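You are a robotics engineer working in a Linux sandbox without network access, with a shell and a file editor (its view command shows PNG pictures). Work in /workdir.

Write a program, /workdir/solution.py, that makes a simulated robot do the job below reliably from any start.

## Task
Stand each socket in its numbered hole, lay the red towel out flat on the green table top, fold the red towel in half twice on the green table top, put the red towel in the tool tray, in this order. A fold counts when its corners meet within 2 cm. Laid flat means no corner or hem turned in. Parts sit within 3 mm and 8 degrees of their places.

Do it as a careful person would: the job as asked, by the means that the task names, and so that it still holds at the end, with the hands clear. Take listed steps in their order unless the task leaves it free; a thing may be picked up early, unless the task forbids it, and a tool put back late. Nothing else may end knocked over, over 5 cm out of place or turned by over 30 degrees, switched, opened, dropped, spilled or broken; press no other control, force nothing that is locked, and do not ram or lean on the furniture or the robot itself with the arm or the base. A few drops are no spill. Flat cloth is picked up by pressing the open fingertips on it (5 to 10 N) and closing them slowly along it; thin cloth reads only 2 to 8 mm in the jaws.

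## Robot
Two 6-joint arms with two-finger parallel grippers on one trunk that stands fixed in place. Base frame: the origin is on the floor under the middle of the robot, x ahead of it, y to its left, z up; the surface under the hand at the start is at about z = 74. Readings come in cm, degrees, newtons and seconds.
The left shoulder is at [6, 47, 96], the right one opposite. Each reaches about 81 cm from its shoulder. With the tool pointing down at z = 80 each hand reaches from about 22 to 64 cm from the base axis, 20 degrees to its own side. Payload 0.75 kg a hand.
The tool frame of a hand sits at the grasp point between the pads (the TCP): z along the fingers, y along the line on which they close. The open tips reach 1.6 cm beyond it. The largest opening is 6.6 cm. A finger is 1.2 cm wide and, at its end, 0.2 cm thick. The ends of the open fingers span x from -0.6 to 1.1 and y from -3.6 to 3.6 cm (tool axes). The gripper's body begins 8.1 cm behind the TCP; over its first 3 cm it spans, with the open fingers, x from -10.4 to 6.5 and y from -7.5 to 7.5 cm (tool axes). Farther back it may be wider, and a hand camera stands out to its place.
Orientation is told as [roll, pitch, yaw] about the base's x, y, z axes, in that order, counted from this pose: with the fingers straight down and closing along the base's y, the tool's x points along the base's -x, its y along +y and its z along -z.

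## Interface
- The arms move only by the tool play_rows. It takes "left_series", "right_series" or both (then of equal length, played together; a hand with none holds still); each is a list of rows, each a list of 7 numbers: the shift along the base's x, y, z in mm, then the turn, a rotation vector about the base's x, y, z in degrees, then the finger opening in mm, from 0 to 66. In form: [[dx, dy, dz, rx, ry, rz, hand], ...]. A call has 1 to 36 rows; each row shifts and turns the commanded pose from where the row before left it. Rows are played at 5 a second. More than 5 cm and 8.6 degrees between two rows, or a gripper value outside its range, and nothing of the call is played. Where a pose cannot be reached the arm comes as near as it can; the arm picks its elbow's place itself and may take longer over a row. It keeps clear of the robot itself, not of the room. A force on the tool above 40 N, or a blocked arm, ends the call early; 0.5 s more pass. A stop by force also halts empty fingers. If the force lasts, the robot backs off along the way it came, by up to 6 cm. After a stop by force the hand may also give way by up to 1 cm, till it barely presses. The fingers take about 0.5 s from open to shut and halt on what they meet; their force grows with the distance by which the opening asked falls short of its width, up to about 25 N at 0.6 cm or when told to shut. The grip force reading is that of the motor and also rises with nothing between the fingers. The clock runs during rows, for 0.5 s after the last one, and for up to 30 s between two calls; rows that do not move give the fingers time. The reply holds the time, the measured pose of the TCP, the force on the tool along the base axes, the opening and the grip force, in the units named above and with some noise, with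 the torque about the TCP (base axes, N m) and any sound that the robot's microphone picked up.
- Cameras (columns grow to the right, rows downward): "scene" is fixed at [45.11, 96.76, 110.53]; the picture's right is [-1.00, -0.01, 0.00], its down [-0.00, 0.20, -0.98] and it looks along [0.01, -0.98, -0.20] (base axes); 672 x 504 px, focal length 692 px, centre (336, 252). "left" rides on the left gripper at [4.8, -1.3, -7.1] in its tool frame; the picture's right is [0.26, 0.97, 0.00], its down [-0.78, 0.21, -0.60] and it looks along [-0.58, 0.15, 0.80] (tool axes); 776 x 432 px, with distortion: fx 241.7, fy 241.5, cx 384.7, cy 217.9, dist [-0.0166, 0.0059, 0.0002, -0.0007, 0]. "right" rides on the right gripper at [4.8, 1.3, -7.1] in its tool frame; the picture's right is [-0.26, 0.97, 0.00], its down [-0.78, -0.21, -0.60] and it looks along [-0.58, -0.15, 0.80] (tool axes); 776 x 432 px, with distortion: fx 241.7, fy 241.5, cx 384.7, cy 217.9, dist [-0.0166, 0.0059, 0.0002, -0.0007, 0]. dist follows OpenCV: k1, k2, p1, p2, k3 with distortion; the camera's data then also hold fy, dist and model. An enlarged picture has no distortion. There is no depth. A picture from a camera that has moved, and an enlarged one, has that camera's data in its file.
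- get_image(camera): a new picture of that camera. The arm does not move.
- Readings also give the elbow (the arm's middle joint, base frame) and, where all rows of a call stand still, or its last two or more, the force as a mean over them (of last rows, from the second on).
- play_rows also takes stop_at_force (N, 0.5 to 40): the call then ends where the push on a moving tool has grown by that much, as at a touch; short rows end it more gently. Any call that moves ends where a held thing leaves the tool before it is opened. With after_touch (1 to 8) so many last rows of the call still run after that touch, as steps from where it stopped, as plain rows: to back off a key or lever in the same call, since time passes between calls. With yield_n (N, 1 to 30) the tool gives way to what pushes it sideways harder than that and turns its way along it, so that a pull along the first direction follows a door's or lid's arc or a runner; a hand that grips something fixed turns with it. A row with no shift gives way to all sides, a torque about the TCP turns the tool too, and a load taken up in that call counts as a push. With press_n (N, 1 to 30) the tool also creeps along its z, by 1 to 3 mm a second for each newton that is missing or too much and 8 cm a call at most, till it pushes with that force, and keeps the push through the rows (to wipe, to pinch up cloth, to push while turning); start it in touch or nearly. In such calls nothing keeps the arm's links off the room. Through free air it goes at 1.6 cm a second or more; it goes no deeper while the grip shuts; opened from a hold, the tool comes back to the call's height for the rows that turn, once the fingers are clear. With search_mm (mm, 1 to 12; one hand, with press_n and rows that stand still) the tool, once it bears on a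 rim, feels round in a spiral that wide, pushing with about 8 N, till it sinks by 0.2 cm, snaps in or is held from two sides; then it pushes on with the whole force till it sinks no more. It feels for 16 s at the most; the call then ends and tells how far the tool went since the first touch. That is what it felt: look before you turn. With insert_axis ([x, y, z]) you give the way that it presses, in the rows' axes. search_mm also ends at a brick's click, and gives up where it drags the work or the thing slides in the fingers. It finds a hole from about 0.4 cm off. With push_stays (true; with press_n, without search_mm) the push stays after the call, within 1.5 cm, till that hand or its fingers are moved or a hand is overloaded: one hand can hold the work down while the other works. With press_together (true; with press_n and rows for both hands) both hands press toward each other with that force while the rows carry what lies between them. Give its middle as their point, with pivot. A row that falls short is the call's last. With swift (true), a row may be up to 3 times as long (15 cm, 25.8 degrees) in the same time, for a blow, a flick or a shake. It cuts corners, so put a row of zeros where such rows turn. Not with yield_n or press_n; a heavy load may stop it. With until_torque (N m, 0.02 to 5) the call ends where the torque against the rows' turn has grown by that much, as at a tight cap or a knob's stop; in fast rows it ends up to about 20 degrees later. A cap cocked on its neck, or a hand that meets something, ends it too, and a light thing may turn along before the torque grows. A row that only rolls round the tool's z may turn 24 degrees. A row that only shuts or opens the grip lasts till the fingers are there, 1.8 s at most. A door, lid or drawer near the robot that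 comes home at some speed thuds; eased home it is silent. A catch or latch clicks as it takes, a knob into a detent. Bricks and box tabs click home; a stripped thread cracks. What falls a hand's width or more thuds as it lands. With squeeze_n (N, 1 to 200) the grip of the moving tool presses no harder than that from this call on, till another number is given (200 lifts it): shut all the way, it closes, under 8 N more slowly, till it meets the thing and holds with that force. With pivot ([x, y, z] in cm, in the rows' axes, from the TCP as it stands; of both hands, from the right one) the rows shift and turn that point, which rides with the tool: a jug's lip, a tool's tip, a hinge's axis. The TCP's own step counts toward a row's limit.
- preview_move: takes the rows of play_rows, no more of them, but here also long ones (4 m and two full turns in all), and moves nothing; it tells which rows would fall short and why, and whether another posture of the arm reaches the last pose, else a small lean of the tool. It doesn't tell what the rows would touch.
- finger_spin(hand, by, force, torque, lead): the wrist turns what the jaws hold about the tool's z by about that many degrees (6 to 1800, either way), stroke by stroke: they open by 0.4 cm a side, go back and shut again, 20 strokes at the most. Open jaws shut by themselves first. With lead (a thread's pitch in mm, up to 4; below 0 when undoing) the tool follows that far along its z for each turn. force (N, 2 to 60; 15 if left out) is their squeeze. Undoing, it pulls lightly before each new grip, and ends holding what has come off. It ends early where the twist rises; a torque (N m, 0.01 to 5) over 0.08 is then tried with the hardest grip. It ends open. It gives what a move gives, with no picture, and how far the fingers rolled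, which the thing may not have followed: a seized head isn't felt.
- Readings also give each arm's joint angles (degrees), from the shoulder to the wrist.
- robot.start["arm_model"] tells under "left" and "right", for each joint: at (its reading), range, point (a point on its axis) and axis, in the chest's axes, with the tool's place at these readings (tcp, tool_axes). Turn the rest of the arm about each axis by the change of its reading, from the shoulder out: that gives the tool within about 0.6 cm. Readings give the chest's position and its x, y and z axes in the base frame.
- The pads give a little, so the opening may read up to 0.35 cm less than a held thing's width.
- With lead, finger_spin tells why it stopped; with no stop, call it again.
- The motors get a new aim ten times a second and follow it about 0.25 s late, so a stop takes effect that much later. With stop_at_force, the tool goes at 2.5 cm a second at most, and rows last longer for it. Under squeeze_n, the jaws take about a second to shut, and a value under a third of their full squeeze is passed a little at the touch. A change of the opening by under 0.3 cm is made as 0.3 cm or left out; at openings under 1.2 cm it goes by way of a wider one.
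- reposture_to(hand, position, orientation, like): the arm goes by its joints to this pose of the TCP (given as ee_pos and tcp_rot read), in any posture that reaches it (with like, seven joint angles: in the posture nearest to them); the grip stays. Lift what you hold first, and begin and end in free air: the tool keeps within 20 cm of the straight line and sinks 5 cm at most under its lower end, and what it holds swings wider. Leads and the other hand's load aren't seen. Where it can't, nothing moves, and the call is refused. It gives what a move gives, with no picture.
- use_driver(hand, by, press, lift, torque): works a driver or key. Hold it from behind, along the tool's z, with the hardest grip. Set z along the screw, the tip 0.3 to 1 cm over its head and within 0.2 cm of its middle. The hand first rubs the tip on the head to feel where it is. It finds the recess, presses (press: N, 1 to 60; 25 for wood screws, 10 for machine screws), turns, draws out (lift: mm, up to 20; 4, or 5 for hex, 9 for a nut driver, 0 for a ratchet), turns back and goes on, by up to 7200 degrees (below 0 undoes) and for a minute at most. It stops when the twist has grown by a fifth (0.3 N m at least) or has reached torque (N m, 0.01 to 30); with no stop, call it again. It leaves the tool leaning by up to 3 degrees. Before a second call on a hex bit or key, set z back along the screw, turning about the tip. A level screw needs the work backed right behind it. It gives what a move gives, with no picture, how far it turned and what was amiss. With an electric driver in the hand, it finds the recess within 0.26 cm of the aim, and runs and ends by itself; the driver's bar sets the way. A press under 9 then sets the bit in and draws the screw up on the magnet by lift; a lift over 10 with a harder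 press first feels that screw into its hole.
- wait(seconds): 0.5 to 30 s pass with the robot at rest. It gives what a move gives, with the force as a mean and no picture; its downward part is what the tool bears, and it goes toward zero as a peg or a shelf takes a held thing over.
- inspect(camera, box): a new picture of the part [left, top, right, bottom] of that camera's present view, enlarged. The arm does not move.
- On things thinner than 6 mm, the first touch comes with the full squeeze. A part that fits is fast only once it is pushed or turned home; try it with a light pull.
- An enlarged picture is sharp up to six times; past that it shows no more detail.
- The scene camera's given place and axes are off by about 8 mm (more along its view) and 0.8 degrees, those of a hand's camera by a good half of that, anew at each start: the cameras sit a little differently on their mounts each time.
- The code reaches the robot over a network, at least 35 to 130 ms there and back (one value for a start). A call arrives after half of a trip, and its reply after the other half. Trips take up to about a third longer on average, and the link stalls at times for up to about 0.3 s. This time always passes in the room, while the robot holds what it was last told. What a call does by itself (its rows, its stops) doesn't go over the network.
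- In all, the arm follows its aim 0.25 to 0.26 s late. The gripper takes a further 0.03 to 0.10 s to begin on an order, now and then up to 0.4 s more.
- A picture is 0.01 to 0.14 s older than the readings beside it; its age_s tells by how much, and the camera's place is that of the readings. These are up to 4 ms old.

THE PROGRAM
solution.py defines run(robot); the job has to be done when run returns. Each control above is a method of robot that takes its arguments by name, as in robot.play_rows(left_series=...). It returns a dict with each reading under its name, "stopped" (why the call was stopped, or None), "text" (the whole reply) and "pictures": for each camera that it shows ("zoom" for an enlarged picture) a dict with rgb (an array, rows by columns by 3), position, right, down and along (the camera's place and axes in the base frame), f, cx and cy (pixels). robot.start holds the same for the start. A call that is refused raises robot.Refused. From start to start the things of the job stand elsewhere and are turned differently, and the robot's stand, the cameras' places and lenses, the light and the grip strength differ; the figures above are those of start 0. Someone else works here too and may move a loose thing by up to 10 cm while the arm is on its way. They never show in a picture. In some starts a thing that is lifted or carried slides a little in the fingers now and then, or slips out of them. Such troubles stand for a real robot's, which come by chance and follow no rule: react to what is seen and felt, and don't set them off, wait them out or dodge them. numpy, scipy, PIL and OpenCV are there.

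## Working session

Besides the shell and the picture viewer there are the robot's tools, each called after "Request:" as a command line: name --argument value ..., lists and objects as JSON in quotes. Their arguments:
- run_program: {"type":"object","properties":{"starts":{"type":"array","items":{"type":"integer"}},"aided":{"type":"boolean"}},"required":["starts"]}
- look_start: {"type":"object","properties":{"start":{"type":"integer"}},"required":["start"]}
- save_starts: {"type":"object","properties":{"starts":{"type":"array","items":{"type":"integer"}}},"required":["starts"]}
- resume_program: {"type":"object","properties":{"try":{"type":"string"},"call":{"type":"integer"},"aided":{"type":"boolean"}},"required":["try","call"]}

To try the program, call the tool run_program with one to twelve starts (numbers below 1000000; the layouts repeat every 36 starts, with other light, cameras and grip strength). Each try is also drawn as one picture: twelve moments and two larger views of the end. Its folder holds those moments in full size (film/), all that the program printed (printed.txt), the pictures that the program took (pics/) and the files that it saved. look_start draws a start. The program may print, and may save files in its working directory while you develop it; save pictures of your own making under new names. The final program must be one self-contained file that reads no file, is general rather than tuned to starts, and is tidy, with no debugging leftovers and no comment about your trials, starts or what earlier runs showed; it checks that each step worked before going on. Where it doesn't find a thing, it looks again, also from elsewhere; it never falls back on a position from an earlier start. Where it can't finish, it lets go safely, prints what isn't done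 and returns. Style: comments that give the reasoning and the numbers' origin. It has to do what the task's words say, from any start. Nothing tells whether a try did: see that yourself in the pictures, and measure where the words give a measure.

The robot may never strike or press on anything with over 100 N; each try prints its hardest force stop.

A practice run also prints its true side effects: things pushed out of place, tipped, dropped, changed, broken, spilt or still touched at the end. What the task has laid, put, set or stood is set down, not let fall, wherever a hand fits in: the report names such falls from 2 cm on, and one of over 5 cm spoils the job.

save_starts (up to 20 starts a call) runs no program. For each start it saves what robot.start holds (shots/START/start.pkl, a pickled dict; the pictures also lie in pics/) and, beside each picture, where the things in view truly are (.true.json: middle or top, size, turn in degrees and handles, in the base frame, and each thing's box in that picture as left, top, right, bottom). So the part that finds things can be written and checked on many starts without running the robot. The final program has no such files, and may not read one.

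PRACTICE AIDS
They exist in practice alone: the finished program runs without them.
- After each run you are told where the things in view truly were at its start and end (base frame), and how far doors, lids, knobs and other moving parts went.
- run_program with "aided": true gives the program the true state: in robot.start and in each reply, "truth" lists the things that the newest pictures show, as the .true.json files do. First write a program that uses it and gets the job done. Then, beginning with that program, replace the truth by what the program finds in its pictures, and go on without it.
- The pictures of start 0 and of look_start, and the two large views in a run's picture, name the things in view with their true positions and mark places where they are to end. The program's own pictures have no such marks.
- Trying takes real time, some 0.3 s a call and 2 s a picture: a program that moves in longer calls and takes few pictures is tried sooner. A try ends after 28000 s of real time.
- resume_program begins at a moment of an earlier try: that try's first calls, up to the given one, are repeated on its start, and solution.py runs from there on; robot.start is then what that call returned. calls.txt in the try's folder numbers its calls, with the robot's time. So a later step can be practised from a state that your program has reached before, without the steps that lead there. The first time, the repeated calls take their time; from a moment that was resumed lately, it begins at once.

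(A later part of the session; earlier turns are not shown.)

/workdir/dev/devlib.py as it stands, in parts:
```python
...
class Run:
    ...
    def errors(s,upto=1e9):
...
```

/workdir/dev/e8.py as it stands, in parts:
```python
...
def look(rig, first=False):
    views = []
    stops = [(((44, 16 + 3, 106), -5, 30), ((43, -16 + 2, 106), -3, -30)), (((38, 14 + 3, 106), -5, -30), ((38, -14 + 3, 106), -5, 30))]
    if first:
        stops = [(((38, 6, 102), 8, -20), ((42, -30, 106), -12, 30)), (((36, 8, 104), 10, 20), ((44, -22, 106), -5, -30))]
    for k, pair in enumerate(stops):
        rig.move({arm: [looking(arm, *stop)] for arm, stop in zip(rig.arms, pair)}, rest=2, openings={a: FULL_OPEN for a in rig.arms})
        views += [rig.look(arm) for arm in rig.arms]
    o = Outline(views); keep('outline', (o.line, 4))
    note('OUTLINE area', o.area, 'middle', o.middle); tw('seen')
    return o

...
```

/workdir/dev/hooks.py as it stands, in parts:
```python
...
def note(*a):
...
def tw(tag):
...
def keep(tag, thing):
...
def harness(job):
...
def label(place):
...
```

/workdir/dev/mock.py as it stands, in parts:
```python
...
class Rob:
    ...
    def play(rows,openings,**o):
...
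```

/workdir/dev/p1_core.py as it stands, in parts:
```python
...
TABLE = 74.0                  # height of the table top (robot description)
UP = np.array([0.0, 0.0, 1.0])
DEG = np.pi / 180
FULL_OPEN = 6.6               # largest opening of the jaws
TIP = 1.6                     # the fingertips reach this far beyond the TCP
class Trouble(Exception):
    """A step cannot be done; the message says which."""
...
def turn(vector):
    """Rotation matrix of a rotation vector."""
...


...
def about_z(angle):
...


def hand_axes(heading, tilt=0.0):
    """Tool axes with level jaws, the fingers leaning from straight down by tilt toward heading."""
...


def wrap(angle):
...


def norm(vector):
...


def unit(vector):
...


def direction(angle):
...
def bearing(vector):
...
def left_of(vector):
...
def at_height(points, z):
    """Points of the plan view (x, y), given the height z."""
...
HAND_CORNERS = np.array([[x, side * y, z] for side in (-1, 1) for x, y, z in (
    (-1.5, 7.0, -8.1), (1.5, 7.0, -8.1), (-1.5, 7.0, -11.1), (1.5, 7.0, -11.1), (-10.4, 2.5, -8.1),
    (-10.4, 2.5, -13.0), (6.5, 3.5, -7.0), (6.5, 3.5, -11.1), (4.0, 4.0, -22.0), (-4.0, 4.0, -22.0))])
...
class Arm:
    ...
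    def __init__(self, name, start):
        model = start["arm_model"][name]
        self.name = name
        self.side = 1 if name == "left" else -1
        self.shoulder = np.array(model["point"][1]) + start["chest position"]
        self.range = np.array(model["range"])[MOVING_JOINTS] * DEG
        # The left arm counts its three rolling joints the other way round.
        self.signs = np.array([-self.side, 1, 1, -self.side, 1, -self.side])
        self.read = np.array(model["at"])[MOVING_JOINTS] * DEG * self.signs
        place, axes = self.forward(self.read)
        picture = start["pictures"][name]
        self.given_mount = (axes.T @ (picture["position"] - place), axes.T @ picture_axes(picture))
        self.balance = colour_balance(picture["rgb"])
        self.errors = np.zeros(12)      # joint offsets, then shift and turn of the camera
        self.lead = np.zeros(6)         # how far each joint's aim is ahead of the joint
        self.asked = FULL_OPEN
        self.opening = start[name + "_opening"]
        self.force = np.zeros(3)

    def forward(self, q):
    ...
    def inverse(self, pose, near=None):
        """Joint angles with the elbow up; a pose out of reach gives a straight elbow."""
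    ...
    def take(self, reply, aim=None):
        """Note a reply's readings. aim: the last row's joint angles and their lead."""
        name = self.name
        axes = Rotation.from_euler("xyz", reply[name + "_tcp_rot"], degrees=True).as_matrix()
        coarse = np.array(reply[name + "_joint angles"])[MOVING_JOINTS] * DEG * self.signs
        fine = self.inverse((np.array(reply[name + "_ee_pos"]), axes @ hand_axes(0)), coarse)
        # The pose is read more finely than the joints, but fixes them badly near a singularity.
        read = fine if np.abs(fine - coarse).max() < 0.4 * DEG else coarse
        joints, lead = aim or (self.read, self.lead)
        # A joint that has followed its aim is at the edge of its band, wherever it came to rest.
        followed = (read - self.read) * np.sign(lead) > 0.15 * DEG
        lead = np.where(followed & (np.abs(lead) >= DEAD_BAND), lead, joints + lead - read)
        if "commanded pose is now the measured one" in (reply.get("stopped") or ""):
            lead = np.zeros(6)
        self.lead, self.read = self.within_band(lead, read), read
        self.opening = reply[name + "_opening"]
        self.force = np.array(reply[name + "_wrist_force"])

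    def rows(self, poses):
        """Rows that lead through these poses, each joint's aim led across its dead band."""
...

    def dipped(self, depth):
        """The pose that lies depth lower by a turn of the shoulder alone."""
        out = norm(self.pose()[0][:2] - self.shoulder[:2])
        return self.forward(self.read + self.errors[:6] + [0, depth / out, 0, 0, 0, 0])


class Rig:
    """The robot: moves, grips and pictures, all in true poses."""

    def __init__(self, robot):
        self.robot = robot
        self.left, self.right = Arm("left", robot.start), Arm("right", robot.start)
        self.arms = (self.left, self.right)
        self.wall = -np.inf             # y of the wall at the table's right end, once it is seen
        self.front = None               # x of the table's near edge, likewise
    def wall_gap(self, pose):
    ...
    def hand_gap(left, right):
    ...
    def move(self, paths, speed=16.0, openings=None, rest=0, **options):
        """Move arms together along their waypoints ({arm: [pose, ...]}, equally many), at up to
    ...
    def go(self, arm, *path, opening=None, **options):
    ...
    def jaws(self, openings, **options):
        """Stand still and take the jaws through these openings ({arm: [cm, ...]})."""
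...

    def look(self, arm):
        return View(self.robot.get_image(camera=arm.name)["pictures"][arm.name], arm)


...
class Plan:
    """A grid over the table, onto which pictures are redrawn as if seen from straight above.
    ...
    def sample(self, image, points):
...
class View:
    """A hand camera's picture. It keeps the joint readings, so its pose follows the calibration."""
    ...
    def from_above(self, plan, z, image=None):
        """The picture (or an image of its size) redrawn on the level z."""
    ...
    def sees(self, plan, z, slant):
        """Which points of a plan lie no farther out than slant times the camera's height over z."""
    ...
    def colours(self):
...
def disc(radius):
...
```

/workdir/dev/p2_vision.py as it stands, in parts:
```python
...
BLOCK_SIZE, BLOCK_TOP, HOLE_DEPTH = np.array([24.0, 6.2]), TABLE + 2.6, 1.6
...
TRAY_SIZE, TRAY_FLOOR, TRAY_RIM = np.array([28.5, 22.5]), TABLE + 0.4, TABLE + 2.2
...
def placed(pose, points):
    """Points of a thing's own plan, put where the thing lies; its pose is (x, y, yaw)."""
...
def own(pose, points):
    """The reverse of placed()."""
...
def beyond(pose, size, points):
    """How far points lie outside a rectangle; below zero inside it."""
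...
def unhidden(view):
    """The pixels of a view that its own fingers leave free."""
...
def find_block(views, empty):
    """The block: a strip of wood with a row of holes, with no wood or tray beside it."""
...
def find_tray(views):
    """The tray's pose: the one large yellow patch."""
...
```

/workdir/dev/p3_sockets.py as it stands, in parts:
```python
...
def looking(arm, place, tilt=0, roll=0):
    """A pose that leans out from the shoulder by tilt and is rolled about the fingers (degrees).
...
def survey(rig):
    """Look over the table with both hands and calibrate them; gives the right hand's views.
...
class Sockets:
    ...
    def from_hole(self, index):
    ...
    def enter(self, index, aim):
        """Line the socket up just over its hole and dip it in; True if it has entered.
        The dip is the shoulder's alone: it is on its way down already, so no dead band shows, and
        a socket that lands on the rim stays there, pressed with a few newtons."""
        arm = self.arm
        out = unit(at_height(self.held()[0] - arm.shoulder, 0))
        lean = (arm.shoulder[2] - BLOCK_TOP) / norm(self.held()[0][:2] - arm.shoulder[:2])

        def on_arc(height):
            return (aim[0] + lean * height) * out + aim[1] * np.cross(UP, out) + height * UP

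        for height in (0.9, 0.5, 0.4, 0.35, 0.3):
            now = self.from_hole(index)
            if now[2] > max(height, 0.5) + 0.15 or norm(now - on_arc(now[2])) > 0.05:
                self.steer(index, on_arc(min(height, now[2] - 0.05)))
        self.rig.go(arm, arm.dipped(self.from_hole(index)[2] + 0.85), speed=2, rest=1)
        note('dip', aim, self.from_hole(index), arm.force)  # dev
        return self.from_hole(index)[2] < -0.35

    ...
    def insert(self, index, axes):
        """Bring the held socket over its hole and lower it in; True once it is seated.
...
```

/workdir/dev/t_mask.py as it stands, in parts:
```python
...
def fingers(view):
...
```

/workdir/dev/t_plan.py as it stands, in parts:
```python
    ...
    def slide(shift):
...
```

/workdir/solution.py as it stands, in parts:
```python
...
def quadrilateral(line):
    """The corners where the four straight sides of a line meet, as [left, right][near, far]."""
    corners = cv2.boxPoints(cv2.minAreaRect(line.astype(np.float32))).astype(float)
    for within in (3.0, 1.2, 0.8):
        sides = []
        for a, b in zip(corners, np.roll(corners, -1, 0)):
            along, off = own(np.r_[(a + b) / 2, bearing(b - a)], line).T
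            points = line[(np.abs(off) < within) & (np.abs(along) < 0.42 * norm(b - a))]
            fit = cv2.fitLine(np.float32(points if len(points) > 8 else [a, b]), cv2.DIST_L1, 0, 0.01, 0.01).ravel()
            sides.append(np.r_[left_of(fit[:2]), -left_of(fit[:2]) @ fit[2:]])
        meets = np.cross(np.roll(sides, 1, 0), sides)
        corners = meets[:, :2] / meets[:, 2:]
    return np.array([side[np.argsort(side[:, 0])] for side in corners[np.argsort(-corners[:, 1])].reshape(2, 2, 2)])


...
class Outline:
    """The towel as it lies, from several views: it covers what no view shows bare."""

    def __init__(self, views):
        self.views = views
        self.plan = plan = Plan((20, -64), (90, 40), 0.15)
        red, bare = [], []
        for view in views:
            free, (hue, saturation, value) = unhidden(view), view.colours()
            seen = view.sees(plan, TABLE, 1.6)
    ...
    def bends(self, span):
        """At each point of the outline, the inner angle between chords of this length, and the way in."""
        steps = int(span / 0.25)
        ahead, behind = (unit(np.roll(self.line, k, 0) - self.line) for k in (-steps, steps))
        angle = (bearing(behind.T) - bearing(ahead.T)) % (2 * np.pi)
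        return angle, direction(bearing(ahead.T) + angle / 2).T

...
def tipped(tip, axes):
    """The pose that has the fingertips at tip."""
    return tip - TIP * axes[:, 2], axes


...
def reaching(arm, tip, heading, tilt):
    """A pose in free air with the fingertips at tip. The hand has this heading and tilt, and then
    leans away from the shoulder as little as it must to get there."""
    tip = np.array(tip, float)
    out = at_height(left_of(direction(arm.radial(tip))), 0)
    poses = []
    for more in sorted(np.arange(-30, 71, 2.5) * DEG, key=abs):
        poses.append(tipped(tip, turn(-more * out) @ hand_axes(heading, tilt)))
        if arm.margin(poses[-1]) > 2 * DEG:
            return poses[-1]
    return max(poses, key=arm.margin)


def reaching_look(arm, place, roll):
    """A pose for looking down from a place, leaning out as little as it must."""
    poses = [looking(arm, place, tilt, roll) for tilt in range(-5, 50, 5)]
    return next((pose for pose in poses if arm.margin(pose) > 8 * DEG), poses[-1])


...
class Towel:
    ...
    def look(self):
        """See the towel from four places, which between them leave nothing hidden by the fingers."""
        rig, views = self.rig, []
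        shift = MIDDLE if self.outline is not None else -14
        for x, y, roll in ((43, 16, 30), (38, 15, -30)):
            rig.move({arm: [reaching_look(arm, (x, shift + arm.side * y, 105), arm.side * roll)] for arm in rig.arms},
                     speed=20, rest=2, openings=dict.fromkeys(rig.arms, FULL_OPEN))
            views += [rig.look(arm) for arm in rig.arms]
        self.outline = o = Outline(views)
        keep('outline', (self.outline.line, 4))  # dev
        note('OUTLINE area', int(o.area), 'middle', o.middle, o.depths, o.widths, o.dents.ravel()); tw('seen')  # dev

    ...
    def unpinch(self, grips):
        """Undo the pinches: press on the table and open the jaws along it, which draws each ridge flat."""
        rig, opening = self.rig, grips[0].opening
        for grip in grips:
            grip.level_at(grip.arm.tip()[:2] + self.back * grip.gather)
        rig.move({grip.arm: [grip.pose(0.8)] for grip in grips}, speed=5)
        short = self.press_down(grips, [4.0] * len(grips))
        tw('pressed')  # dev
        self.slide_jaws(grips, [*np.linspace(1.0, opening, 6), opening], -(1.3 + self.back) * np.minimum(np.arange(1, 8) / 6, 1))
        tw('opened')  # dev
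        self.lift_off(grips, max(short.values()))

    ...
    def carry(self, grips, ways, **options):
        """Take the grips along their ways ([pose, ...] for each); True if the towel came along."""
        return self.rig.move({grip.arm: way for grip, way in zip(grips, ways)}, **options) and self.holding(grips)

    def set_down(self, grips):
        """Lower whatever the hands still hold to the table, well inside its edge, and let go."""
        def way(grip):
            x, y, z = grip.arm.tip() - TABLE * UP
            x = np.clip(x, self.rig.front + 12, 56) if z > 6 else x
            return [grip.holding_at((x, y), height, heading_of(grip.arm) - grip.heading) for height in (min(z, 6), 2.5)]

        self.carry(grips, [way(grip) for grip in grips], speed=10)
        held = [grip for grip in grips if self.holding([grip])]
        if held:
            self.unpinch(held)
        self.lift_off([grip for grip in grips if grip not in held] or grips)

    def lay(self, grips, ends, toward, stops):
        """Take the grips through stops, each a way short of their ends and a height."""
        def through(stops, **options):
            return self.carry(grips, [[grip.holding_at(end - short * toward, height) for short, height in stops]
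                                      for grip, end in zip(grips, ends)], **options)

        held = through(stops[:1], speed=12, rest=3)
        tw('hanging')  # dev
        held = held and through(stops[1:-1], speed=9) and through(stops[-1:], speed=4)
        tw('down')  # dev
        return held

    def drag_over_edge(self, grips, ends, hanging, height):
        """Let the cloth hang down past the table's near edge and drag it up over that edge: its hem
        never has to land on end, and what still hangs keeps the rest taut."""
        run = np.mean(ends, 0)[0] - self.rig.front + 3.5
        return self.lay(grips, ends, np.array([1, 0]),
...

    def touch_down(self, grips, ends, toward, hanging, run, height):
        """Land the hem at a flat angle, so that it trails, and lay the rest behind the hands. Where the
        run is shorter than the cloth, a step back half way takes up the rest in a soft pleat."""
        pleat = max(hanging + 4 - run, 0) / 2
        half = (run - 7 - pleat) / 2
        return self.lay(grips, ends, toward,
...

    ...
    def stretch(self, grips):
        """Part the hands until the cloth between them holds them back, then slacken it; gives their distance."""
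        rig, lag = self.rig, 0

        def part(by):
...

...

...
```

```bash
cd /workdir/dev; cp p4_towel.py old_p4_v4.py; python3 - <<'E'
s=open('p1_core.py').read()
s=s.replace('''        self.force = np.zeros(3)
''','''        self.squeeze = 0.0
        self.force = np.zeros(3)  # dev
''')
s=s.replace('''        self.opening = reply[name + "_opening"]
        self.force = np.array(reply[name + "_wrist_force"])
''','''        self.opening, self.squeeze = reply[name + "_opening"], reply[name + "_gripper_force"]
        self.force = np.array(reply[name + "_wrist_force"])  # dev
''')
old=s[s.index("    def dipped(self, depth):"):s.index("class Rig:")]
s=s.replace(old,'''    def dipped(self, pose, depth):
        """The pose that lies depth lower by a turn of the shoulder alone."""
        return self.forward(self.inverse(pose) + [0, depth / norm(pose[0][:2] - self.shoulder[:2]), 0, 0, 0, 0])

    def by_joints(self, goal):
        """Waypoints to a pose on which every joint turns evenly, so that the wrist is never straight."""
        start = self.pose()
        poses = map(self.forward, np.linspace(self.inverse(start), self.inverse(goal), 5)[1:])
        return [(at_height(place, max(place[2], min(start[0][2], goal[0][2]))), axes) for place, axes in poses]


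''')
s=s.replace('''    def look(self, arm):
        return View(''','''    def unwind(self, arm, pose):
        """If an arm's wrist has flipped over, go to a pose in the usual posture."""
        if abs(arm.read[3]) > 120 * DEG or arm.read[4] < 0:
            joints = arm.inverse(pose) - arm.errors[:6]
            place, axes = arm.forward(joints)
            reply = self.robot.reposture_to(
                hand=arm.name, position=place.tolist(), like=np.insert(joints * arm.signs / DEG, 2, 0).tolist(),
                orientation=Rotation.from_matrix(axes @ hand_axes(0).T).as_euler("xyz", degrees=True).tolist())
            for each in self.arms:
                each.take(reply)

    def look(self, arm):
        return View(''')
open('p1_core.py','w').write(s)
s=open('p3_sockets.py').read()
s=s.replace("arm.dipped(self.from_hole(index)[2] + 0.85)","arm.dipped(arm.pose(), self.from_hole(index)[2] + 0.85)")
open('p3_sockets.py','w').write(s)
E
cat > p4_towel.py <<'E'
from p3_sockets import *  # dev


# ---------------------------------------------------------------------------- seeing the towel

CLOTH = TABLE + 0.15                # the top of one flat layer
FLAT = np.array([29.3, 39.3])       # depth and width of the flat towel's outline, measured in pictures
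CLOTH_PLAN = Plan((20, -64), (90, 46), 0.15)


def cloth_and_bare(view):
    """Which cells of the plan a view shows red, and which it shows as table, tray or block."""
    free, (hue, saturation, value) = unhidden(view), view.colours()
    other = view.green() | ((hue > 24) & (saturation > 0.4) & (value > 0.15))
    return [(view.from_above(CLOTH_PLAN, CLOTH, np.float32(mask & free)) > 0.5) & view.sees(CLOTH_PLAN, TABLE, 1.6)
            for mask in (view.red(), other)]


def blurred(image, weight, cells):
    """An image's local mean over the cells that have weight."""
    weight = np.float32(weight)
    return cv2.GaussianBlur(image * weight, (0, 0), cells) / (cv2.GaussianBlur(weight, (0, 0), cells) + 1e-6)


def quadrilateral(line):
    """The corners where the four straight sides of a line meet, as [left, right][near, far]."""
    corners = cv2.boxPoints(cv2.minAreaRect(line.astype(np.float32))).astype(float)
    for within in (3.0, 1.2, 0.8):
        sides = []
        for a, b in zip(corners, np.roll(corners, -1, 0)):
            along, off = own(np.r_[(a + b) / 2, bearing(b - a)], line).T
            points = line[(np.abs(off) < within) & (np.abs(along) < 0.42 * norm(b - a))]
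            fit = cv2.fitLine(np.float32(points if len(points) > 8 else [a, b]), cv2.DIST_L1, 0, 0.01, 0.01).ravel()
            sides.append(np.r_[left_of(fit[:2]), -left_of(fit[:2]) @ fit[2:]])
        meets = np.cross(np.roll(sides, 1, 0), sides)
        corners = meets[:, :2] / (meets[:, 2:] + 1e-9)
    return np.array([side[np.argsort(side[:, 0])] for side in corners[np.argsort(-corners[:, 1])].reshape(2, 2, 2)])


class Tip:
    """A point of the outline that sticks out; oddness tells how unlike a free corner it looks."""

    def __init__(self, index, place, inward, oddness):
        self.index, self.place, self.inward, self.oddness = index, place, inward, oddness


class Outline:
    """The towel as it lies, from several views: it covers what no view shows bare."""

    STEP = 0.25     # between the points of the line

    def __init__(self, views):
        plan = CLOTH_PLAN
        red, bare = zip(*map(cloth_and_bare, views))
        cloth = cv2.morphologyEx(np.uint8(np.any(red, 0) & ~np.any(bare, 0)), cv2.MORPH_CLOSE, disc(2))
        contour = max(cv2.findContours(cloth, cv2.RETR_EXTERNAL, cv2.CHAIN_APPROX_NONE)[0], key=cv2.contourArea, default=None)
        self.area = 0 if contour is None else cv2.contourArea(contour) * plan.cell ** 2
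        if self.area < 60:      # a third of the tightest heap
            raise Trouble("the towel was not found")
        self.mask = cv2.drawContours(np.zeros_like(cloth), [contour], -1, 1, -1)
        self.middle = plan.points[self.mask > 0].mean(0)
        line = ndimage.gaussian_filter1d(plan.place(contour[:, 0, ::-1]), 1.0, axis=0, mode="wrap")
        line = np.r_[line, line[:1]]
        length = np.r_[0, np.cumsum(norm(np.diff(line, axis=0)))]
        self.line = np.stack([np.interp(np.arange(0, length[-1], self.STEP), length, each) for each in line.T], -1)
        self.corners = quadrilateral(self.line)
        outward, leftward = self.corners[:, 1] - self.corners[:, 0], self.corners[0] - self.corners[1]
        self.depths, self.widths = norm(outward), norm(leftward)
        self.outward, self.leftward = unit(outward.sum(0)), unit(leftward.sum(0))
        self.dent = norm(self.corners[:, :, None] - self.line).min(-1).max()
        self.ripple = self.shading(views, red)

    def shading(self, views, reds):
        """How much the brightness varies within a cm: by 1% on a flat layer, by 5 to 15% on folds."""
        inside, total, count = cv2.erode(self.mask, disc(3)) > 0, 0, 0
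        for view, red in zip(views, reds):
            seen = inside & (cv2.erode(cv2.morphologyEx(np.uint8(red), cv2.MORPH_CLOSE, disc(6)), disc(2)) > 0)
            light = np.log(view.from_above(CLOTH_PLAN, CLOTH).astype(np.float32).sum(2) + 15)
            total, count = total + seen * np.abs(blurred(light, seen, 1.5) - blurred(light, seen, 5)), count + seen
        return blurred(np.float32(total / np.maximum(count, 1)), count > 0, 7)

    def roughness(self, points):
        """About 0 on flat cloth and 2 on a bunch."""
        return np.log(CLOTH_PLAN.sample(self.ripple, points).mean() / 0.015 + 0.2)

    def bends(self, span):
        """At each point of the outline, the inner angle between chords of this length, and the way in."""
        steps = int(span / self.STEP)
        ahead, behind = (unit(np.roll(self.line, k, 0) - self.line) for k in (-steps, steps))
        angle = (bearing(behind.T) - bearing(ahead.T)) % (2 * np.pi)
        return angle / DEG, direction(bearing(ahead.T) + angle / 2).T

    def tips(self):
        """A free corner is square both close by and farther off, and lies flat."""
        (angle, inward), (wide, _) = self.bends(3.0), self.bends(6.0)
        return [Tip(i, self.line[i], inward[i], (min(abs(angle[i] - 95), 40) + min(abs(wide[i] - 92), 40)) / 40
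                    + 0.3 * self.roughness(self.line[i] + np.outer(np.arange(1, 7), inward[i])))
                for i in np.flatnonzero((angle == ndimage.minimum_filter1d(angle, 17, mode="wrap")) & (angle < 150))]

    def promise(self, a, b):
        """How likely two tips are to be the ends of one hem, as log odds: the outline between them
        is then flat, has no kinks and is as long as a side. Fitted to some 3000 pairs of tips."""
        count = len(self.line)
        first, last = min((a.index, b.index), (b.index, a.index), key=lambda ends: (ends[1] - ends[0]) % count)
        arc = (first + np.arange((last - first) % count + 1)) % count
        length, chord = norm(np.diff(self.line[np.r_[arc[::8], last]], axis=0)).sum(), norm(a.place - b.place)
        kinks = self.bends(3.0)[0][arc[10:-10]] - 180
        odds = (4.5 - a.oddness - b.oddness - 1.2 * self.roughness(self.line[arc]) - 0.4 * min(np.abs(FLAT - 0.8 - length).min(), 5)
                - 0.03 * min(np.abs(kinks).max(), 60) - 0.05 * max(kinks.max() - 40, 0) - 1.5 * max(chord - 41, 0))
        # Only a long hem leaves the towel lying crosswise, where there is room for all of it.
        return odds + np.interp(self.area, [800, 1000], [0, 2]) * (chord > 34)

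    def folds(self):
        """0 if the towel lies flat, 1 or 2 if it has the shape of so many folds, else None.
        A corner turned in by 2 cm leaves a dent of 1.4, and a turned hem is wider than 1.2. Layers
        that miss each other by 2 cm make the outline 1 cm deeper across the fold, or 2 wider along it."""
        def within(depth, width):
            return all(low < size < high for sizes, (low, high) in ((self.depths, depth), (self.widths, width)) for size in sizes)

        if self.area > 0.97 * FLAT.prod() and self.dent < 1.4 and within((28.1, 31), (38.1, 41)):
            return 0
        if self.dent < 1.6 and within((12.5, 15.7), (37.5, 41)):
            return 1
        if self.dent < 1.8 and within((17.5, 21.0), (13, 16.2)):
            return 2
        return None

    def has_moved(self, view):
        """Whether a later view shows bare table well inside the outline."""
        return (cloth_and_bare(view)[1] & (cv2.erode(self.mask, disc(6)) > 0)).sum() * CLOTH_PLAN.cell ** 2 > 6


# ---------------------------------------------------------------------------- grips on cloth

MIDDLE = 1.0                # y on which the towel is worked, clear of the tray and the block
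HAND_GAP = 3.5              # the robot itself stops hands that are within 1.3 by hand_gap()
PINCH = 6.3                 # the jaws gather this much cloth into a ridge half as high
HOLDS = 0.1                 # one layer reads 0.17 in the jaws, and none reads 0
FIRM = 15.0                 # N; the full squeeze reads 20 to 33


def tipped(tip, axes):
    """The pose that has the fingertips at tip."""
    return tip - TIP * axes[:, 2], axes


def shifted(pose, shift):
    return pose[0] + shift, pose[1]


def reaching(arm, tip, heading, tilt):
    """A pose in free air with the fingertips at tip. The hand has this heading and tilt, and then
    leans away from the shoulder as little as it must to get there."""
    tip = np.array(tip, float)
    out = at_height(left_of(direction(arm.radial(tip))), 0)
    poses = []
    for more in sorted(np.arange(-30, 71, 2.5) * DEG, key=abs):
        poses.append(tipped(tip, turn(-more * out) @ hand_axes(heading, tilt)))
        if arm.margin(poses[-1]) > 3 * DEG:
            return poses[-1]
    return max(poses, key=arm.margin)


def reaching_look(arm, place, roll):
    """A pose for looking down from a place, leaning out as little as it must."""
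    poses = [looking(arm, place, tilt, roll) for tilt in range(-5, 65, 5)]
    return next((pose for pose in poses if arm.margin(pose) > 8 * DEG), poses[-1])


class Grip:
    """A pinch with level jaws, the fingertips either side of place. gather is the way that the hand
    goes as the jaws close: at a corner, the finger toward the towel's bulk then stands still."""

    def __init__(self, arm, place, heading, tilt, gather, cost=0.0):
        self.arm, self.place, self.heading, self.tilt, self.gather, self.cost = arm, place, heading, tilt, gather, cost

    def pose(self, height, gathered=0.0):
        return tipped(at_height(self.place + gathered * self.gather, TABLE + height), hand_axes(self.heading, self.tilt))

    def margin(self):
        return min(self.arm.margin(self.pose(*at)) for at in ((-1.8, 0), (-1.8, 1), (4, 1)))

    def holding_at(self, place, height, spin=0.0):
        return reaching(self.arm, at_height(place, TABLE + height), self.heading + spin, self.tilt)

    def turned(self, spin):
        return Grip(self.arm, self.place, self.heading + spin, self.tilt, about_z(spin)[:2, :2] @ self.gather)

    def undoing(self, place):
        """The grip that undoes this one at a place. It starts a little toward the bulk, which lays
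        the corner outward, and is tilted, or else swung, as little as the reach needs."""
        radial, grips = self.arm.radial(place), []
        for share, tilt in itertools.product(np.linspace(1, 0, 9), sorted(np.arange(0, 36, 5) * DEG, key=lambda t: abs(t - self.tilt))):
            grips.append(Grip(self.arm, place + 0.6 * self.gather, radial + share * wrap(self.heading - radial), tilt, -1.9 * self.gather))
            if grips[-1].margin() > 0:
                return grips[-1]
        return max(grips, key=Grip.margin)


class Hands:
    """Pinching, carrying and laying cloth, with one hand or both."""

    def __init__(self, rig, obstacles):
        self.rig, self.obstacles = rig, obstacles
        self.mode = 0  # dev

    # ------------------------------------------------------------ choosing grips

    def unobstructed(self, grip):
        place, axes = grip.pose(0)
        tips = np.array([[0, side * PINCH / 2, TIP] for side in (-1, 1)] * 10)
        points = place + np.linspace(tips, HAND_CORNERS, 6).reshape(-1, 3) @ axes.T
        return (points[:2, 0].min() > self.rig.front + 0.5 and self.rig.wall_gap((place, axes)) > 1
                and all(((beyond(pose, size, points) > 1.5) | (points[:, 2] > top + 1)).all() for pose, size, top in self.obstacles))

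    def grips_at(self, arm, place, across, gather=0.0, cost=0.0, least_tilt=0.0):
        """The grips that an arm can take at a place, closing along the angle across; the best come first."""
        found = []
        for side in (-1, 1):
            swing = wrap(across + side * np.pi / 2 - arm.radial(place))
            for tilt in np.arange(least_tilt, 36 * DEG, 5 * DEG) if abs(swing) < 120 * DEG else ():
                grip = Grip(arm, place, arm.radial(place) + swing, tilt, gather * direction(across), cost + 0.5 * tilt + 0.2 * abs(swing))
                if grip.margin() > 0 and self.unobstructed(grip):
                    found.append(grip)
                    break
        return sorted(found, key=lambda grip: grip.cost)

    def corner_grips(self, arm, tip, least_tilt=0.0):
        """Grips with the outer finger just inside a corner, best closing along its diagonal: a ridge
        along a hem would tuck the whole hem in."""
        found = []
        for off in np.arange(-45, 46, 15) * DEG:
            across = bearing(tip.inward) + off
            place = tip.place + 1.7 * tip.inward + PINCH / 2 * direction(across)
            found += self.grips_at(arm, place, across, PINCH / 2, 2 * abs(off), least_tilt)
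        return sorted(found, key=lambda grip: grip.cost)

    def pair(self, choices, end):
        """The best two grips that the hands can take together, carry side by side and undo at x = end,
        keeping apart. choices(arm, least_tilt) gives a hand's grips; tilting parts the hands' backs."""
        rig = self.rig
        pairs = [two for tilt in (0, 20 * DEG, 30 * DEG) for two in itertools.product(*[choices(arm, tilt) for arm in rig.arms])]
        for a, b in sorted(pairs, key=lambda two: two[0].cost + two[1].cost):
            line = a.place + a.gather - b.place - b.gather
            spin, half = wrap(np.pi / 2 - bearing(line)), max(norm(line) - 1, 16) / 2
            side_by_side = [(grip.turned(spin), MIDDLE + grip.arm.side * half) for grip in (a, b)]

            def key_poses():
                yield [grip.pose(0, 1) for grip in (a, b)]
                yield from zip(*[grip.arm.by_joints(grip.pose(6)) for grip in (a, b)])
                for x, height in ((rig.front - 3, 20), (45, 20), (65, 25), (end, 3)):
                    yield [grip.holding_at((x, y), height) for grip, y in side_by_side]
                yield [grip.undoing(np.array([end, y])).pose(0) for grip, y in side_by_side]

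            if (all(-150 * DEG < grip.arm.side * grip.heading < 70 * DEG for grip, _ in side_by_side)
                    and all(rig.hand_gap(*two) > HAND_GAP for two in key_poses())):
                return [a, b]
        return None

    # ------------------------------------------------------------ taking hold and letting go

    def holding(self, grips):
        return all(grip.arm.opening > HOLDS for grip in grips)

    def hover(self, grips, outline):
        """Bring the open hands over their grips; True if the towel still lies as it did."""
        rig, arms = self.rig, [grip.arm for grip in grips]
        ways = {arm: arm.by_joints(looking(arm, (36, 32 * arm.side, 100))) for arm in rig.arms}
        ways.update({grip.arm: grip.arm.by_joints(grip.holding_at(grip.place, 9)) for grip in grips})
        there = rig.move(ways, speed=20, openings=dict.fromkeys(arms, PINCH), rest=1)
        moved = any(outline.has_moved(rig.look(arm)) for arm in arms)
        if moved or not there: note('HOVER', there, moved)  # dev
        return there and not moved

    def press_down(self, grips, force):
        """Press the fingertips on the table; gives how far each hand is held back. The shoulder is a
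        spring, of 19000 / reach^2 N for each cm. It alone is aimed lower, so the jaws stay level."""
        depths = {grip.arm: force * norm(grip.place - grip.arm.shoulder[:2]) ** 2 / 19000 for grip in grips}
        self.rig.move({grip.arm: [grip.arm.dipped(grip.pose(0.2 + 0.8 * np.sin(grip.tilt)), depths[grip.arm])] for grip in grips},
                      speed=3, rest=1)
        return depths

    def ease_off(self, depths, height):
        """Take the pressure off, and rise by height."""
        self.rig.move({arm: [shifted(arm.dipped(arm.pose(), -depth), height * UP)] for arm, depth in depths.items()}, speed=5)

    def slide_jaws(self, grips, openings):
        """Take the jaws through openings, while the hands go their gathering way in step with them."""
        shares = np.abs(np.subtract(openings, grips[0].arm.asked)) / PINCH
        self.rig.play({grip.arm: grip.arm.rows([shifted(grip.arm.pose(), at_height(share * grip.gather, 0)) for share in shares])
                       for grip in grips}, {grip.arm: openings for grip in grips})

    def pinch(self, grips, force):
        """Press the open fingertips on the cloth and close them along it; True if all hold."""
        rig = self.rig
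        rig.move({grip.arm: [grip.pose(3)] for grip in grips}, speed=8)
        rig.move({grip.arm: [grip.pose(1.2)] for grip in grips}, speed=5)
        depths = self.press_down(grips, force)
        for grip in grips:  # dev
            grip.log = dict(arm=grip.arm.name, call=CLOCK[1], tilt=round(grip.tilt / DEG), short=depths[grip.arm], off=grip.arm.tip() - at_height(grip.place, TABLE), heading=grip.heading, place=grip.place, before=tw(None), press=force, gather=grip.gather)  # dev
        self.slide_jaws(grips, [*np.linspace(PINCH, 1.4, 7)[1:], 0.0, 0.0])
        for grip in grips: grip.log.update(shut=grip.arm.opening, shuttip=grip.arm.tip(), shutc=tw(None))  # dev
        self.ease_off(depths, 0.3)
        for grip in grips: grip.log.update(tries=[(grip.arm.opening, grip.arm.squeeze)], eased=grip.arm.tip())  # dev
        # Jaws that the table's friction has halted keep a weak squeeze until they are told to shut anew.
        for slack in (0.1, 0.4, 0.4):
            weak = [grip.arm for grip in grips if grip.arm.squeeze < FIRM and self.holding([grip])]
            if weak:
                rig.jaws({arm: [max(arm.opening + slack, 0.35), 0.0, 0.0] for arm in weak})
                for grip in grips: grip.arm in weak and grip.log['tries'].append((grip.arm.opening, grip.arm.squeeze))  # dev
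        for grip in grips: grip.log.update(lifted=grip.arm.opening, corners=tw(None))  # dev
        note('pinch', *[(g.log['arm'], int(g.heading / DEG), g.log['tilt'], g.log['shut'], g.log['lifted'], g.arm.squeeze) for g in grips], force, *[g.log['tries'] for g in grips]); tw('pinched')  # dev
        for grip in grips: keep('grip' + grip.arm.name, grip.log)  # dev
        return self.holding(grips)

    def unpinch(self, grips):
        """Undo the pinches: press on the table and open the jaws along it, which draws each ridge flat."""
        grips = [grip.undoing(grip.arm.tip()[:2]) for grip in grips]
        self.rig.move({grip.arm: [grip.pose(0.8)] for grip in grips}, speed=5)
        depths = self.press_down(grips, 4.0)
        tw('pressed')  # dev
        self.slide_jaws(grips, [*np.linspace(1.0, PINCH, 6), PINCH])
        tw('opened')  # dev
        self.ease_off(depths, 4)
        self.lift_off(grips)

    def let_go(self, grips):
        """Open the jaws where they are: a fold's ridge is to stay."""
        self.rig.jaws({grip.arm: [2.0, 4.0] for grip in grips})
        self.rig.move({grip.arm: [shifted(grip.arm.pose(), 4 * UP)] for grip in grips}, speed=5)
        self.lift_off(grips)

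    def lift_off(self, grips):
        tw('left')  # dev
        self.rig.move({grip.arm: [grip.holding_at(grip.arm.tip(), 12)] for grip in grips}, speed=15)

    def give_up(self, grips):
        """Lower whatever the hands still hold to the table, well inside its edge, and let go."""
        rig, held = self.rig, [grip for grip in grips if self.holding([grip])]
        low = max(grip.arm.tip()[2] for grip in grips) < TABLE + 8
        if len(held) == 1 and not low:
            return self.trail(held[0])
        if held and not low:
            self.carry(held, [[grip.holding_at((np.clip(grip.arm.tip()[0], rig.front + 14, 54), grip.arm.tip()[1]), height)
                               for height in (8, 2.5)] for grip in held], speed=10)
        if held:
            self.unpinch(held)
        self.lift_off(grips)

    # ------------------------------------------------------------ carrying and laying

    def carry(self, grips, ways, **options):
        """Take the grips along their ways ([pose, ...] for each); True if the towel came along."""
        return self.rig.move({grip.arm: way for grip, way in zip(grips, ways)}, **options) and self.holding(grips)

    def lay(self, grips, ends, toward, stops):
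        """Take the grips through stops, each a way short of their ends and a height."""
        def through(stops, **options):
            return self.carry(grips, [[grip.holding_at(end - short * toward, height) for short, height in stops]
                                      for grip, end in zip(grips, ends)], **options)

        held = through(stops[:1], speed=12, rest=3)
        tw('hanging')  # dev
        held = held and through(stops[1:-1], speed=9) and through(stops[-1:], speed=4)
        tw('down')  # dev
        return held

    def drag_over_edge(self, grips, ends, hanging, height):
        """Let the cloth hang down past the table's near edge and drag it up over that edge: its hem
        never has to land on end, and what still hangs keeps the rest taut."""
        run = np.mean(ends, 0)[0] - self.rig.front + 3.5
        return self.lay(grips, ends, np.array([1, 0]),
                        [(run, hanging + 2.5), (run, hanging - 5), (run - 5, hanging - 6), (2, height + 1.2), (0, height)])

    def touch_down(self, grips, ends, toward, hanging, run, height):
        """Land the hem at a flat angle, so that it trails, and lay the rest behind the hands. Where the
        run is shorter than the cloth, a step back half way takes up the rest in a soft pleat."""
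        pleat = max(hanging + 4 - run, 0) / 2
        half = (run - 7 - pleat) / 2
        return self.lay(grips, ends, toward,
                        [(run, hanging + 2), (run - 7, hanging - 2.5), (half, (hanging + pleat) / 2),
                         (half + pleat, (hanging - pleat) / 2), (2, height + 1.2), (0, height)])

    def trail(self, grip):
        """Let the towel hang from one hand and draw it out across the table, so that its corners part."""
        arm, other = grip.arm, next(arm for arm in self.rig.arms if arm is not grip.arm)
        note('TRAIL', arm.name)  # dev
        self.rig.go(other, *other.by_joints(looking(other, (36, 38 * other.side, 104))), speed=20, opening=FULL_OPEN)
        grip = grip.turned(wrap(-0.25 * np.pi * arm.side - grip.heading))
        self.carry([grip], [[grip.holding_at(arm.tip(), 30)]], speed=14)
        if self.lay([grip], [np.array([43, MIDDLE + 22 * arm.side])], np.array([0, arm.side]), [(30, 32), (2, 4), (0, 2.5)]):
            self.unpinch([grip])
        else:
            self.let_go([grip])

    def stretch(self, grips):
        """Part the hands until the cloth between them holds them back, then slacken it; gives their distance.
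        Free arms keep step within 0.2; a lag of 0.8 is about 3 N."""
        rig, lag, width = self.rig, 0, 0

        def part(by):
            before = norm(rig.left.tip() - rig.right.tip())
            rig.move({arm: [shifted(arm.pose(), [0, arm.side * by / 2, 0])] for arm in rig.arms}, speed=4, rest=1)
            return before, norm(rig.left.tip() - rig.right.tip())

        while lag < 0.8 and width < 46 and self.holding(grips):
            before, width = part(2.0)
            lag = max(lag + 1.9 - (width - before), 0)
        return part(-lag - 1.0)[1]


# ---------------------------------------------------------------------------- the towel

class Towel(Hands):
    """Lays the towel flat, folds it twice and puts it in the tray."""

    def __init__(self, rig, obstacles):
        super().__init__(rig, obstacles)
        self.outline = None
        self.missed = np.zeros((0, 2))      # tips at which a pinch has failed since the towel last moved
        self.laid = np.zeros((0, 2))        # where the last spreading left the two corners that it held
        self.force = 6.0                    # for corners; the task asks for 5 to 10 N
        self.drags = 0                      # one-handed drags in a row

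    def look(self, near=MIDDLE):
        """See the towel from four places, which between them leave nothing hidden by the fingers.
        If it is not where it was expected (y = near), look again where it is, or to both sides."""
        rig, sides = self.rig, [-22, 20, MIDDLE]
        for _ in range(5):
            views = []
            for x, y, roll in ((43, 16, 30), (38, 15, -30)):
                poses = {arm: reaching_look(arm, (x, near + arm.side * y, 105), arm.side * roll) for arm in rig.arms}
                for arm in rig.arms:
                    rig.unwind(arm, poses[arm])
                rig.move({arm: arm.by_joints(poses[arm]) for arm in rig.arms}, speed=20, rest=2,
                         openings=dict.fromkeys(rig.arms, FULL_OPEN))
                views += [rig.look(arm) for arm in rig.arms]
            try:
                self.outline = Outline(views)
            except Trouble:
                if not sides:
                    raise
                near = sides.pop(0)
                continue
            o = self.outline; keep('outline', (o.line, 4)); note('OUTLINE area', int(o.area), 'middle', o.middle, o.depths, o.widths, o.dent, o.folds()); tw('seen')  # dev
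            if abs(np.clip(self.outline.middle[1], -22, 20) - near) < 13:
                return
            near = np.clip(self.outline.middle[1], -22, 20)

    # ------------------------------------------------------------ laying out

    def promise(self, a, b):
        """A hem's promise, less for tips that were missed, and for the pair that has just been laid."""
        def near(places, within):
            return [(norm(places - tip.place) < within).sum() for tip in (a, b)]

        return self.outline.promise(a, b) - 0.8 * sum(near(self.missed, 4)) - 2 * all(near(self.laid, 6))

    def far_end(self, hanging):
        """The x at which hands that lay outward end: the hem then lies on the table, if they reach so far."""
        return min(self.rig.front + 3 + hanging, 59)

    def spreading_grips(self, a, b):
        """Grips for two tips, and whether the towel is then laid outward: it keeps the same side up,
        as turning it over would turn the held hem back."""
        for left, right in sorted([(a, b), (b, a)], key=lambda two: two[1].place[1] - two[0].place[1]):
            outward = (left.inward + right.inward) @ left_of(left.place - right.place) > 0
            grips = unit(left.place - right.place)[1] > -0.4 and self.pair(
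                lambda arm, tilt: self.corner_grips(arm, left if arm is self.rig.left else right, tilt),
                self.far_end(28) if outward else self.rig.front + 9)
            if grips:
                return grips, outward
        return None

    def spread(self, grips, outward):
        """Lift the towel by two pinches, stretch it between them and lay it down."""
        rig = self.rig
        line, centre = (rig.left.tip() - rig.right.tip())[:2], (rig.left.tip() + rig.right.tip())[:2] / 2
        spin, width = wrap(np.pi / 2 - bearing(line)), max(norm(line) - 1.0, 16)

        def rising(grip, share):
            half = (norm(line) + share * (width - norm(line))) / 2 * direction(bearing(line) + share * spin)
            place = centre + share * ((42 if outward else 50, MIDDLE) - centre) + grip.arm.side * half
            return grip.holding_at(place, 4 + 22 * np.sqrt(share), share * spin)

        note('spread', outward, int(spin / DEG), *[int((g.heading + spin) / DEG) for g in grips])  # dev
        if not self.carry(grips, [[rising(grip, share) for share in (0, 0.1, 0.4, 0.7, 1)] for grip in grips], speed=12):
            return self.give_up(grips)
        grips = [grip.turned(spin) for grip in grips]
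        width = self.stretch(grips)
        inset = 1.2 + 2 * np.mean([np.abs(grip.gather) for grip in grips], axis=0)
        long_hem = width + 2 * inset[1] > FLAT.mean()
        note('eased', width, width + 2 * inset[1], rig.left.opening, rig.right.opening); tw('taut')  # dev
        hanging = FLAT[0 if long_hem else 1] - inset[0]
        end = self.far_end(hanging) if outward else rig.front + 4 + inset[0]
        ends = [np.array([end, MIDDLE + grip.arm.side * width / 2]) for grip in grips]
        if not self.holding(grips):
            laid = False
        elif outward and long_hem:
            laid = self.drag_over_edge(grips, ends, hanging, 2.5)
        else:
            laid = self.touch_down(grips, ends, np.array([1 if outward else -1, 0]), hanging,
                                   end - rig.front if outward else 70 - end, 2.5)
        if not laid:
            return self.give_up(grips)
        self.laid = np.array([end - 2 * grip.gather for grip, end in zip(grips, ends)])
        self.unpinch(grips)

    def drag(self, grip, shift):
        """Drag the towel over the table by one pinch."""
        out = grip.place + shift - grip.arm.shoulder[:2]
        end = grip.arm.shoulder[:2] + unit(out) * min(norm(out), 63)
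        end = np.maximum(end, [self.rig.front + 8, -24])
        note('DRAG', grip.arm.name, grip.place, end, label(grip.place - 1.5 * grip.gather))  # dev
        self.carry([grip], [[grip.holding_at(grip.arm.tip(), 4), grip.holding_at(end, 4), grip.holding_at(end, 2.5)]], speed=12)
        self.give_up([grip])

    def take(self, grips, tips, force):
        """Pinch at these tips; True if all hold. A miss is undone and remembered."""
        if self.hover(grips, self.outline):
            if self.pinch(grips, force):
                self.missed, self.laid = np.zeros((0, 2)), np.zeros((0, 2))
                return True
            tips = [tip for tip, grip in zip(tips, grips) if not self.holding([grip])]
            self.unpinch(grips)
        self.missed = np.r_[self.missed, [tip.place for tip in tips]]
        return False

    def open_further(self):
        """One step toward a flat towel. Hung up by the two ends of any hem, it falls open. If the
        best hems are out of reach, they are dragged nearer; with no hem at all, it is trailed."""
        outline, tips = self.outline, self.outline.tips()
        pairs = sorted(((self.promise(a, b), a, b) for a, b in itertools.combinations(tips, 2) if norm(a.place - b.place) > 16),
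                       key=lambda pair: -pair[0])
        shift = (45, MIDDLE) - np.mean([outline.middle, *[(a.place + b.place) / 2 for _, a, b in pairs[:1]]], axis=0)
        may_drag = norm(shift) > 5 and self.drags < 2
        for promise, a, b in pairs:
            if may_drag and promise < pairs[0][0] - 1.2:
                break
            chosen = self.spreading_grips(a, b)
            if chosen:
                note('CHOSEN', promise, *[x for t in (a, b) for x in (t.place, t.oddness, label(t.place))], 'best', pairs[0][0])  # dev
                self.drags = 0
                if self.take(chosen[0], sorted((a, b), key=lambda tip: norm(tip.place - chosen[0][0].place)), self.force):
                    self.spread(*chosen)
                return
        # A drag pulls the foremost tip, as cloth cannot be pushed; a trail takes the likeliest corner.
        lead = unit(shift) / 6 * may_drag
        for tip in sorted(tips, key=lambda tip: tip.oddness - tip.place @ lead + (norm(self.missed - tip.place) < 4).sum()):
            grips = sorted((grip for arm in self.rig.arms for grip in self.corner_grips(arm, tip)),
                           key=lambda grip: grip.cost + max(norm(grip.place + shift - grip.arm.shoulder[:2]) - 63, 0) / 5)[:1]
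            if grips:
                self.drags = self.drags + 1 if may_drag else 0
                if self.take(grips, [tip], self.force):
                    self.drag(grips[0], shift) if may_drag else self.trail(grips[0])
                return
        raise Trouble("the towel lies out of reach")

    # ------------------------------------------------------------ folding

    # A towel that is lifted by a ridge along its middle line falls in half by itself, and both halves
    # hang equally long. Nothing has to be aimed at a corner, and no corner is creased.

    def fold_lengthwise(self):
        """The first fold: each hand pinches one end of the long middle line."""
        rig, outline = self.rig, self.outline
        hanging = FLAT[0] / 2 - PINCH / 2
        end = rig.front + 5 + hanging
        grips = self.pair(lambda arm, tilt: self.grips_at(
            arm, outline.corners[int(arm is rig.right)].mean(0) - arm.side * 1.8 * outline.leftward,
            bearing(outline.outward), least_tilt=tilt), end)
        note('FOLD1', bool(grips))  # dev
        if not grips:
            return self.open_further()
        if not self.hover(grips, outline):
            return None
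        if not self.pinch(grips, 7.0):
            return self.unpinch(grips)
        width = norm(rig.left.tip() - rig.right.tip())
        lifted = self.carry(grips, [[grip.holding_at(grip.arm.tip(), hanging + 3)] for grip in grips], speed=8, rest=1)
        tw('up')  # dev
        grips = [grip.turned(-bearing(outline.outward)) for grip in grips]
        if lifted and self.drag_over_edge(grips, [np.array([end, -3 + grip.arm.side * width / 2]) for grip in grips], hanging, 2.2):
            return self.let_go(grips)
        return self.give_up(grips)

    def halves(self, grip):
        """How far the strip reaches to either side of the jaws, seen by the hand that holds it."""
        red = cloth_and_bare_wide = self.rig.look(grip.arm)
        plan = Plan((2, -23), (5, 23), 0.1)
        points = placed(np.r_[grip.arm.tip()[:2], grip.heading], plan.points)
        pixels = red.pixels(at_height(points, CLOTH + 0.1)).astype(np.float32)
        green = cv2.remap(np.float32(red.green()), pixels, None, cv2.INTER_LINEAR).mean(0) > 0.5
        across = plan.points[0, :, 1]
        return np.array([np.min(side * across[green & (side * across > 10)], initial=23) for side in (1, -1)])

    def fold_crosswise(self, force):
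        """The second fold: one hand pinches both layers in the middle of the strip."""
        rig, outline = self.rig, self.outline
        grips = self.grips_at(rig.right, outline.corners.mean((0, 1)), bearing(outline.leftward))[:1]
        note('FOLD2', force, bool(grips))  # dev
        if not grips:
            return self.open_further()
        if not self.hover(grips, outline):
            return None
        held = self.pinch(grips, force)
        halves = self.halves(grips[0])
        note('HALVES', halves, np.sort(np.abs((tw(None)[:, :2] - grips[0].arm.tip()[:2]) @ outline.leftward) * np.sign((tw(None)[:, :2] - grips[0].arm.tip()[:2]) @ outline.leftward))[::-1])  # dev
        # Each finger should have drawn its half in by half the opening, the lower layer too.
        if not held or abs(halves[0] - halves[1]) > 1.6 or halves.sum() > FLAT[1] - PINCH / 2:
            return self.unpinch(grips)
        return self.lay_quarter(grips[0], np.pi / 2 - grips[0].heading)

    def lay_quarter(self, grip, spin):
        """Lift the towel by the ridge of its second fold, and lay it with that ridge outward."""
        hanging = FLAT[1] / 2 - PINCH / 2
        grip.tilt = 0
        lifted = self.carry([grip], [[grip.holding_at(grip.arm.tip(), hanging + 4)]], speed=8, rest=2)
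        tw('up')  # dev
        grips = [grip.turned(spin)]
        if lifted and self.drag_over_edge(grips, [np.array([self.rig.front + 5 + hanging, -16])], hanging, 1.5):
            return self.let_go(grips)
        return self.give_up(grips)

    def take_quarter(self):
        """Bite the far edge of the twice folded towel, which is its second fold; gives the grip or None.
        The outer finger, on the table, pushes all four layers up against the inner one."""
        outline = self.outline
        grips = self.grips_at(self.rig.right, outline.corners[:, 1].mean(0), bearing(-outline.outward), PINCH / 2)[:1]
        if not grips or not self.hover(grips, outline):
            return None
        if not self.pinch(grips, 4.0):
            return self.unpinch(grips)
        grip, place = grips[0], grips[0].arm.tip()[:2]
        grip.tilt = 0
        # The hand rises along the towel, so that it peels off the table and does not slide.
        way = [grip.holding_at(place - back * outline.outward, height) for back, height in ((0, 4), (3, 10), (8, 22))]
        return grip.turned(-bearing(outline.outward)) if self.carry(grips, [way], speed=8, rest=2) else self.give_up(grips)
E
cat > e15.py <<'E'
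from p4_towel import *  # dev
from hooks import *  # dev

def meet(tag):
    c = tw(None)[:, :2]
    note('MEET', tag, 'a', c[0] - c[1], c[3] - c[2], 'b', c[0] - c[3], c[1] - c[2], 'max', norm(c[:, None] - c).max(), 'z', tw(None)[:, 2])

def job(robot):
    keep('start', robot.start)
    rng = np.random.default_rng(int(robot.start['pictures']['scene']['rgb'].sum()))
    rig = Rig(robot)
    views = survey(rig)
    t = Towel(rig, [(find_tray(views[:3]), TRAY_SIZE, 78.5), (find_block(views[2:5], range(5)), BLOCK_SIZE, 79)])
    t.look(-14)
    done = None
    while CLOCK[0] < 460:
        if done is None: t.open_further()
        elif done == 0: note('FLAT'); t.fold_lengthwise()
        elif done == 1: t.fold_crosswise(rng.choice([8.0, 11.0]))
        else:
            note('STOW'); g = t.take_quarter()
            if g:
                g = g.turned(-np.pi / 2); L = 16.5
                t.touch_down([g], [np.array([44.0, -20.0])], np.array([0, -1]), L, L + 7, 1.5); t.let_go([g])
        t.look(-8 if done in (1, 2) else MIDDLE)
        if done is not None: meet(['fold1', 'fold2', 'stow'][done])
        f = t.outline.folds()
        if done is not None and (f is None or done == 2): t.force = rng.choice([2.0, 3.5]); note('REOPEN', t.force)
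        if t.outline.area > 700: t.force = 6.0
        done = f if f == 0 or (done in (0, 1) and f is not None) else None

run = harness(job)
E
cat x5.py; sed -n 1,60p mock.py
```

```text
from mock import *
import e13 as E, time
wire(p4_towel,E)
rng=np.random.default_rng(0)
for name,cs,front in (('017_start11',(24,49,77,106,136),26),('017_start0',(24,49,176,232,265),31),('017_start8',(49,108,165),26)):
    r=Run(name); rig=mockrig(r,front)
    t=Towel(rig,[(np.array([40,-47,1.57]),TRAY_SIZE,78.5)])
    O={c:Outline(v) for c,v in outlines(r)}
    def home(): rig.move({arm: [reaching_look(arm, (38, arm.side * 15, 105), arm.side * -30)] for arm in rig.arms})
    home(); t.look=home; t.stretch=lambda g: 17.0 if c==49 else 27.0
    for c in cs:
        hooks.TRUTH.update(r.truth[c]); t.outline=O[c]; t0=time.time(); print('--',name,c); t.let_go=np.zeros((0,2)); t.improve(); print('cpu %.1f'%(time.time()-t0))
    if front==26 and 160 in O:
      for _ in range(2):
        t.outline=O[106]; E.first(t,rng); home(); t.outline=O[160]; p=E.second(t,rng); home(); t.outline=O[184]; E.stow(t,rng,rig.robot,p); home()
from t_out import *
import p4_towel, hooks, sys
np.set_printoptions(precision=1,suppress=True,linewidth=200)
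class Rob:
    last={'left_gripper_force':0,'right_gripper_force':0}
    def get_image(s,**k): pass
def mockrig(r,front=26):
    rig=r.rig; rig.front=front; rig.wall=-63.6; rig.robot=Rob(); rig.n=0
    def play(rows,openings,**o):
        for arm in rows:
            aim=rows[arm][-1][1]
            for st,a in rows[arm]:
                assert norm(st[:3])<=50 and norm(st[3:])<=8.6,(arm.name,st)
                if a is not None:
                    m=arm.margin(arm.forward(a[0]+arm.errors[:6]))
                    if m<-3*DEG: print('   margin',arm.name,m/DEG,arm.forward(a[0])[0]); break
            if aim is not None: arm.read,arm.lead=aim
            arm.asked=openings[arm][-1]; arm.opening=max(arm.asked,0.25)
        rig.n+=len(rows[arm])/5+0.6
        g=rig.hand_gap(rig.left.pose(),rig.right.pose())
        if g<2: print('   gap',g)
        return True
    rig.play=play; rig.look=lambda arm: None
    return rig
def wire(*mods):
    for m in mods:
        for k in ('keep','tw','label','CLOCK'): setattr(m,k,getattr(hooks,k))
        m.note=lambda *a: print(*['%.2f'%x if isinstance(x,float) else x for x in a])
    hooks.note=lambda *a: None
```

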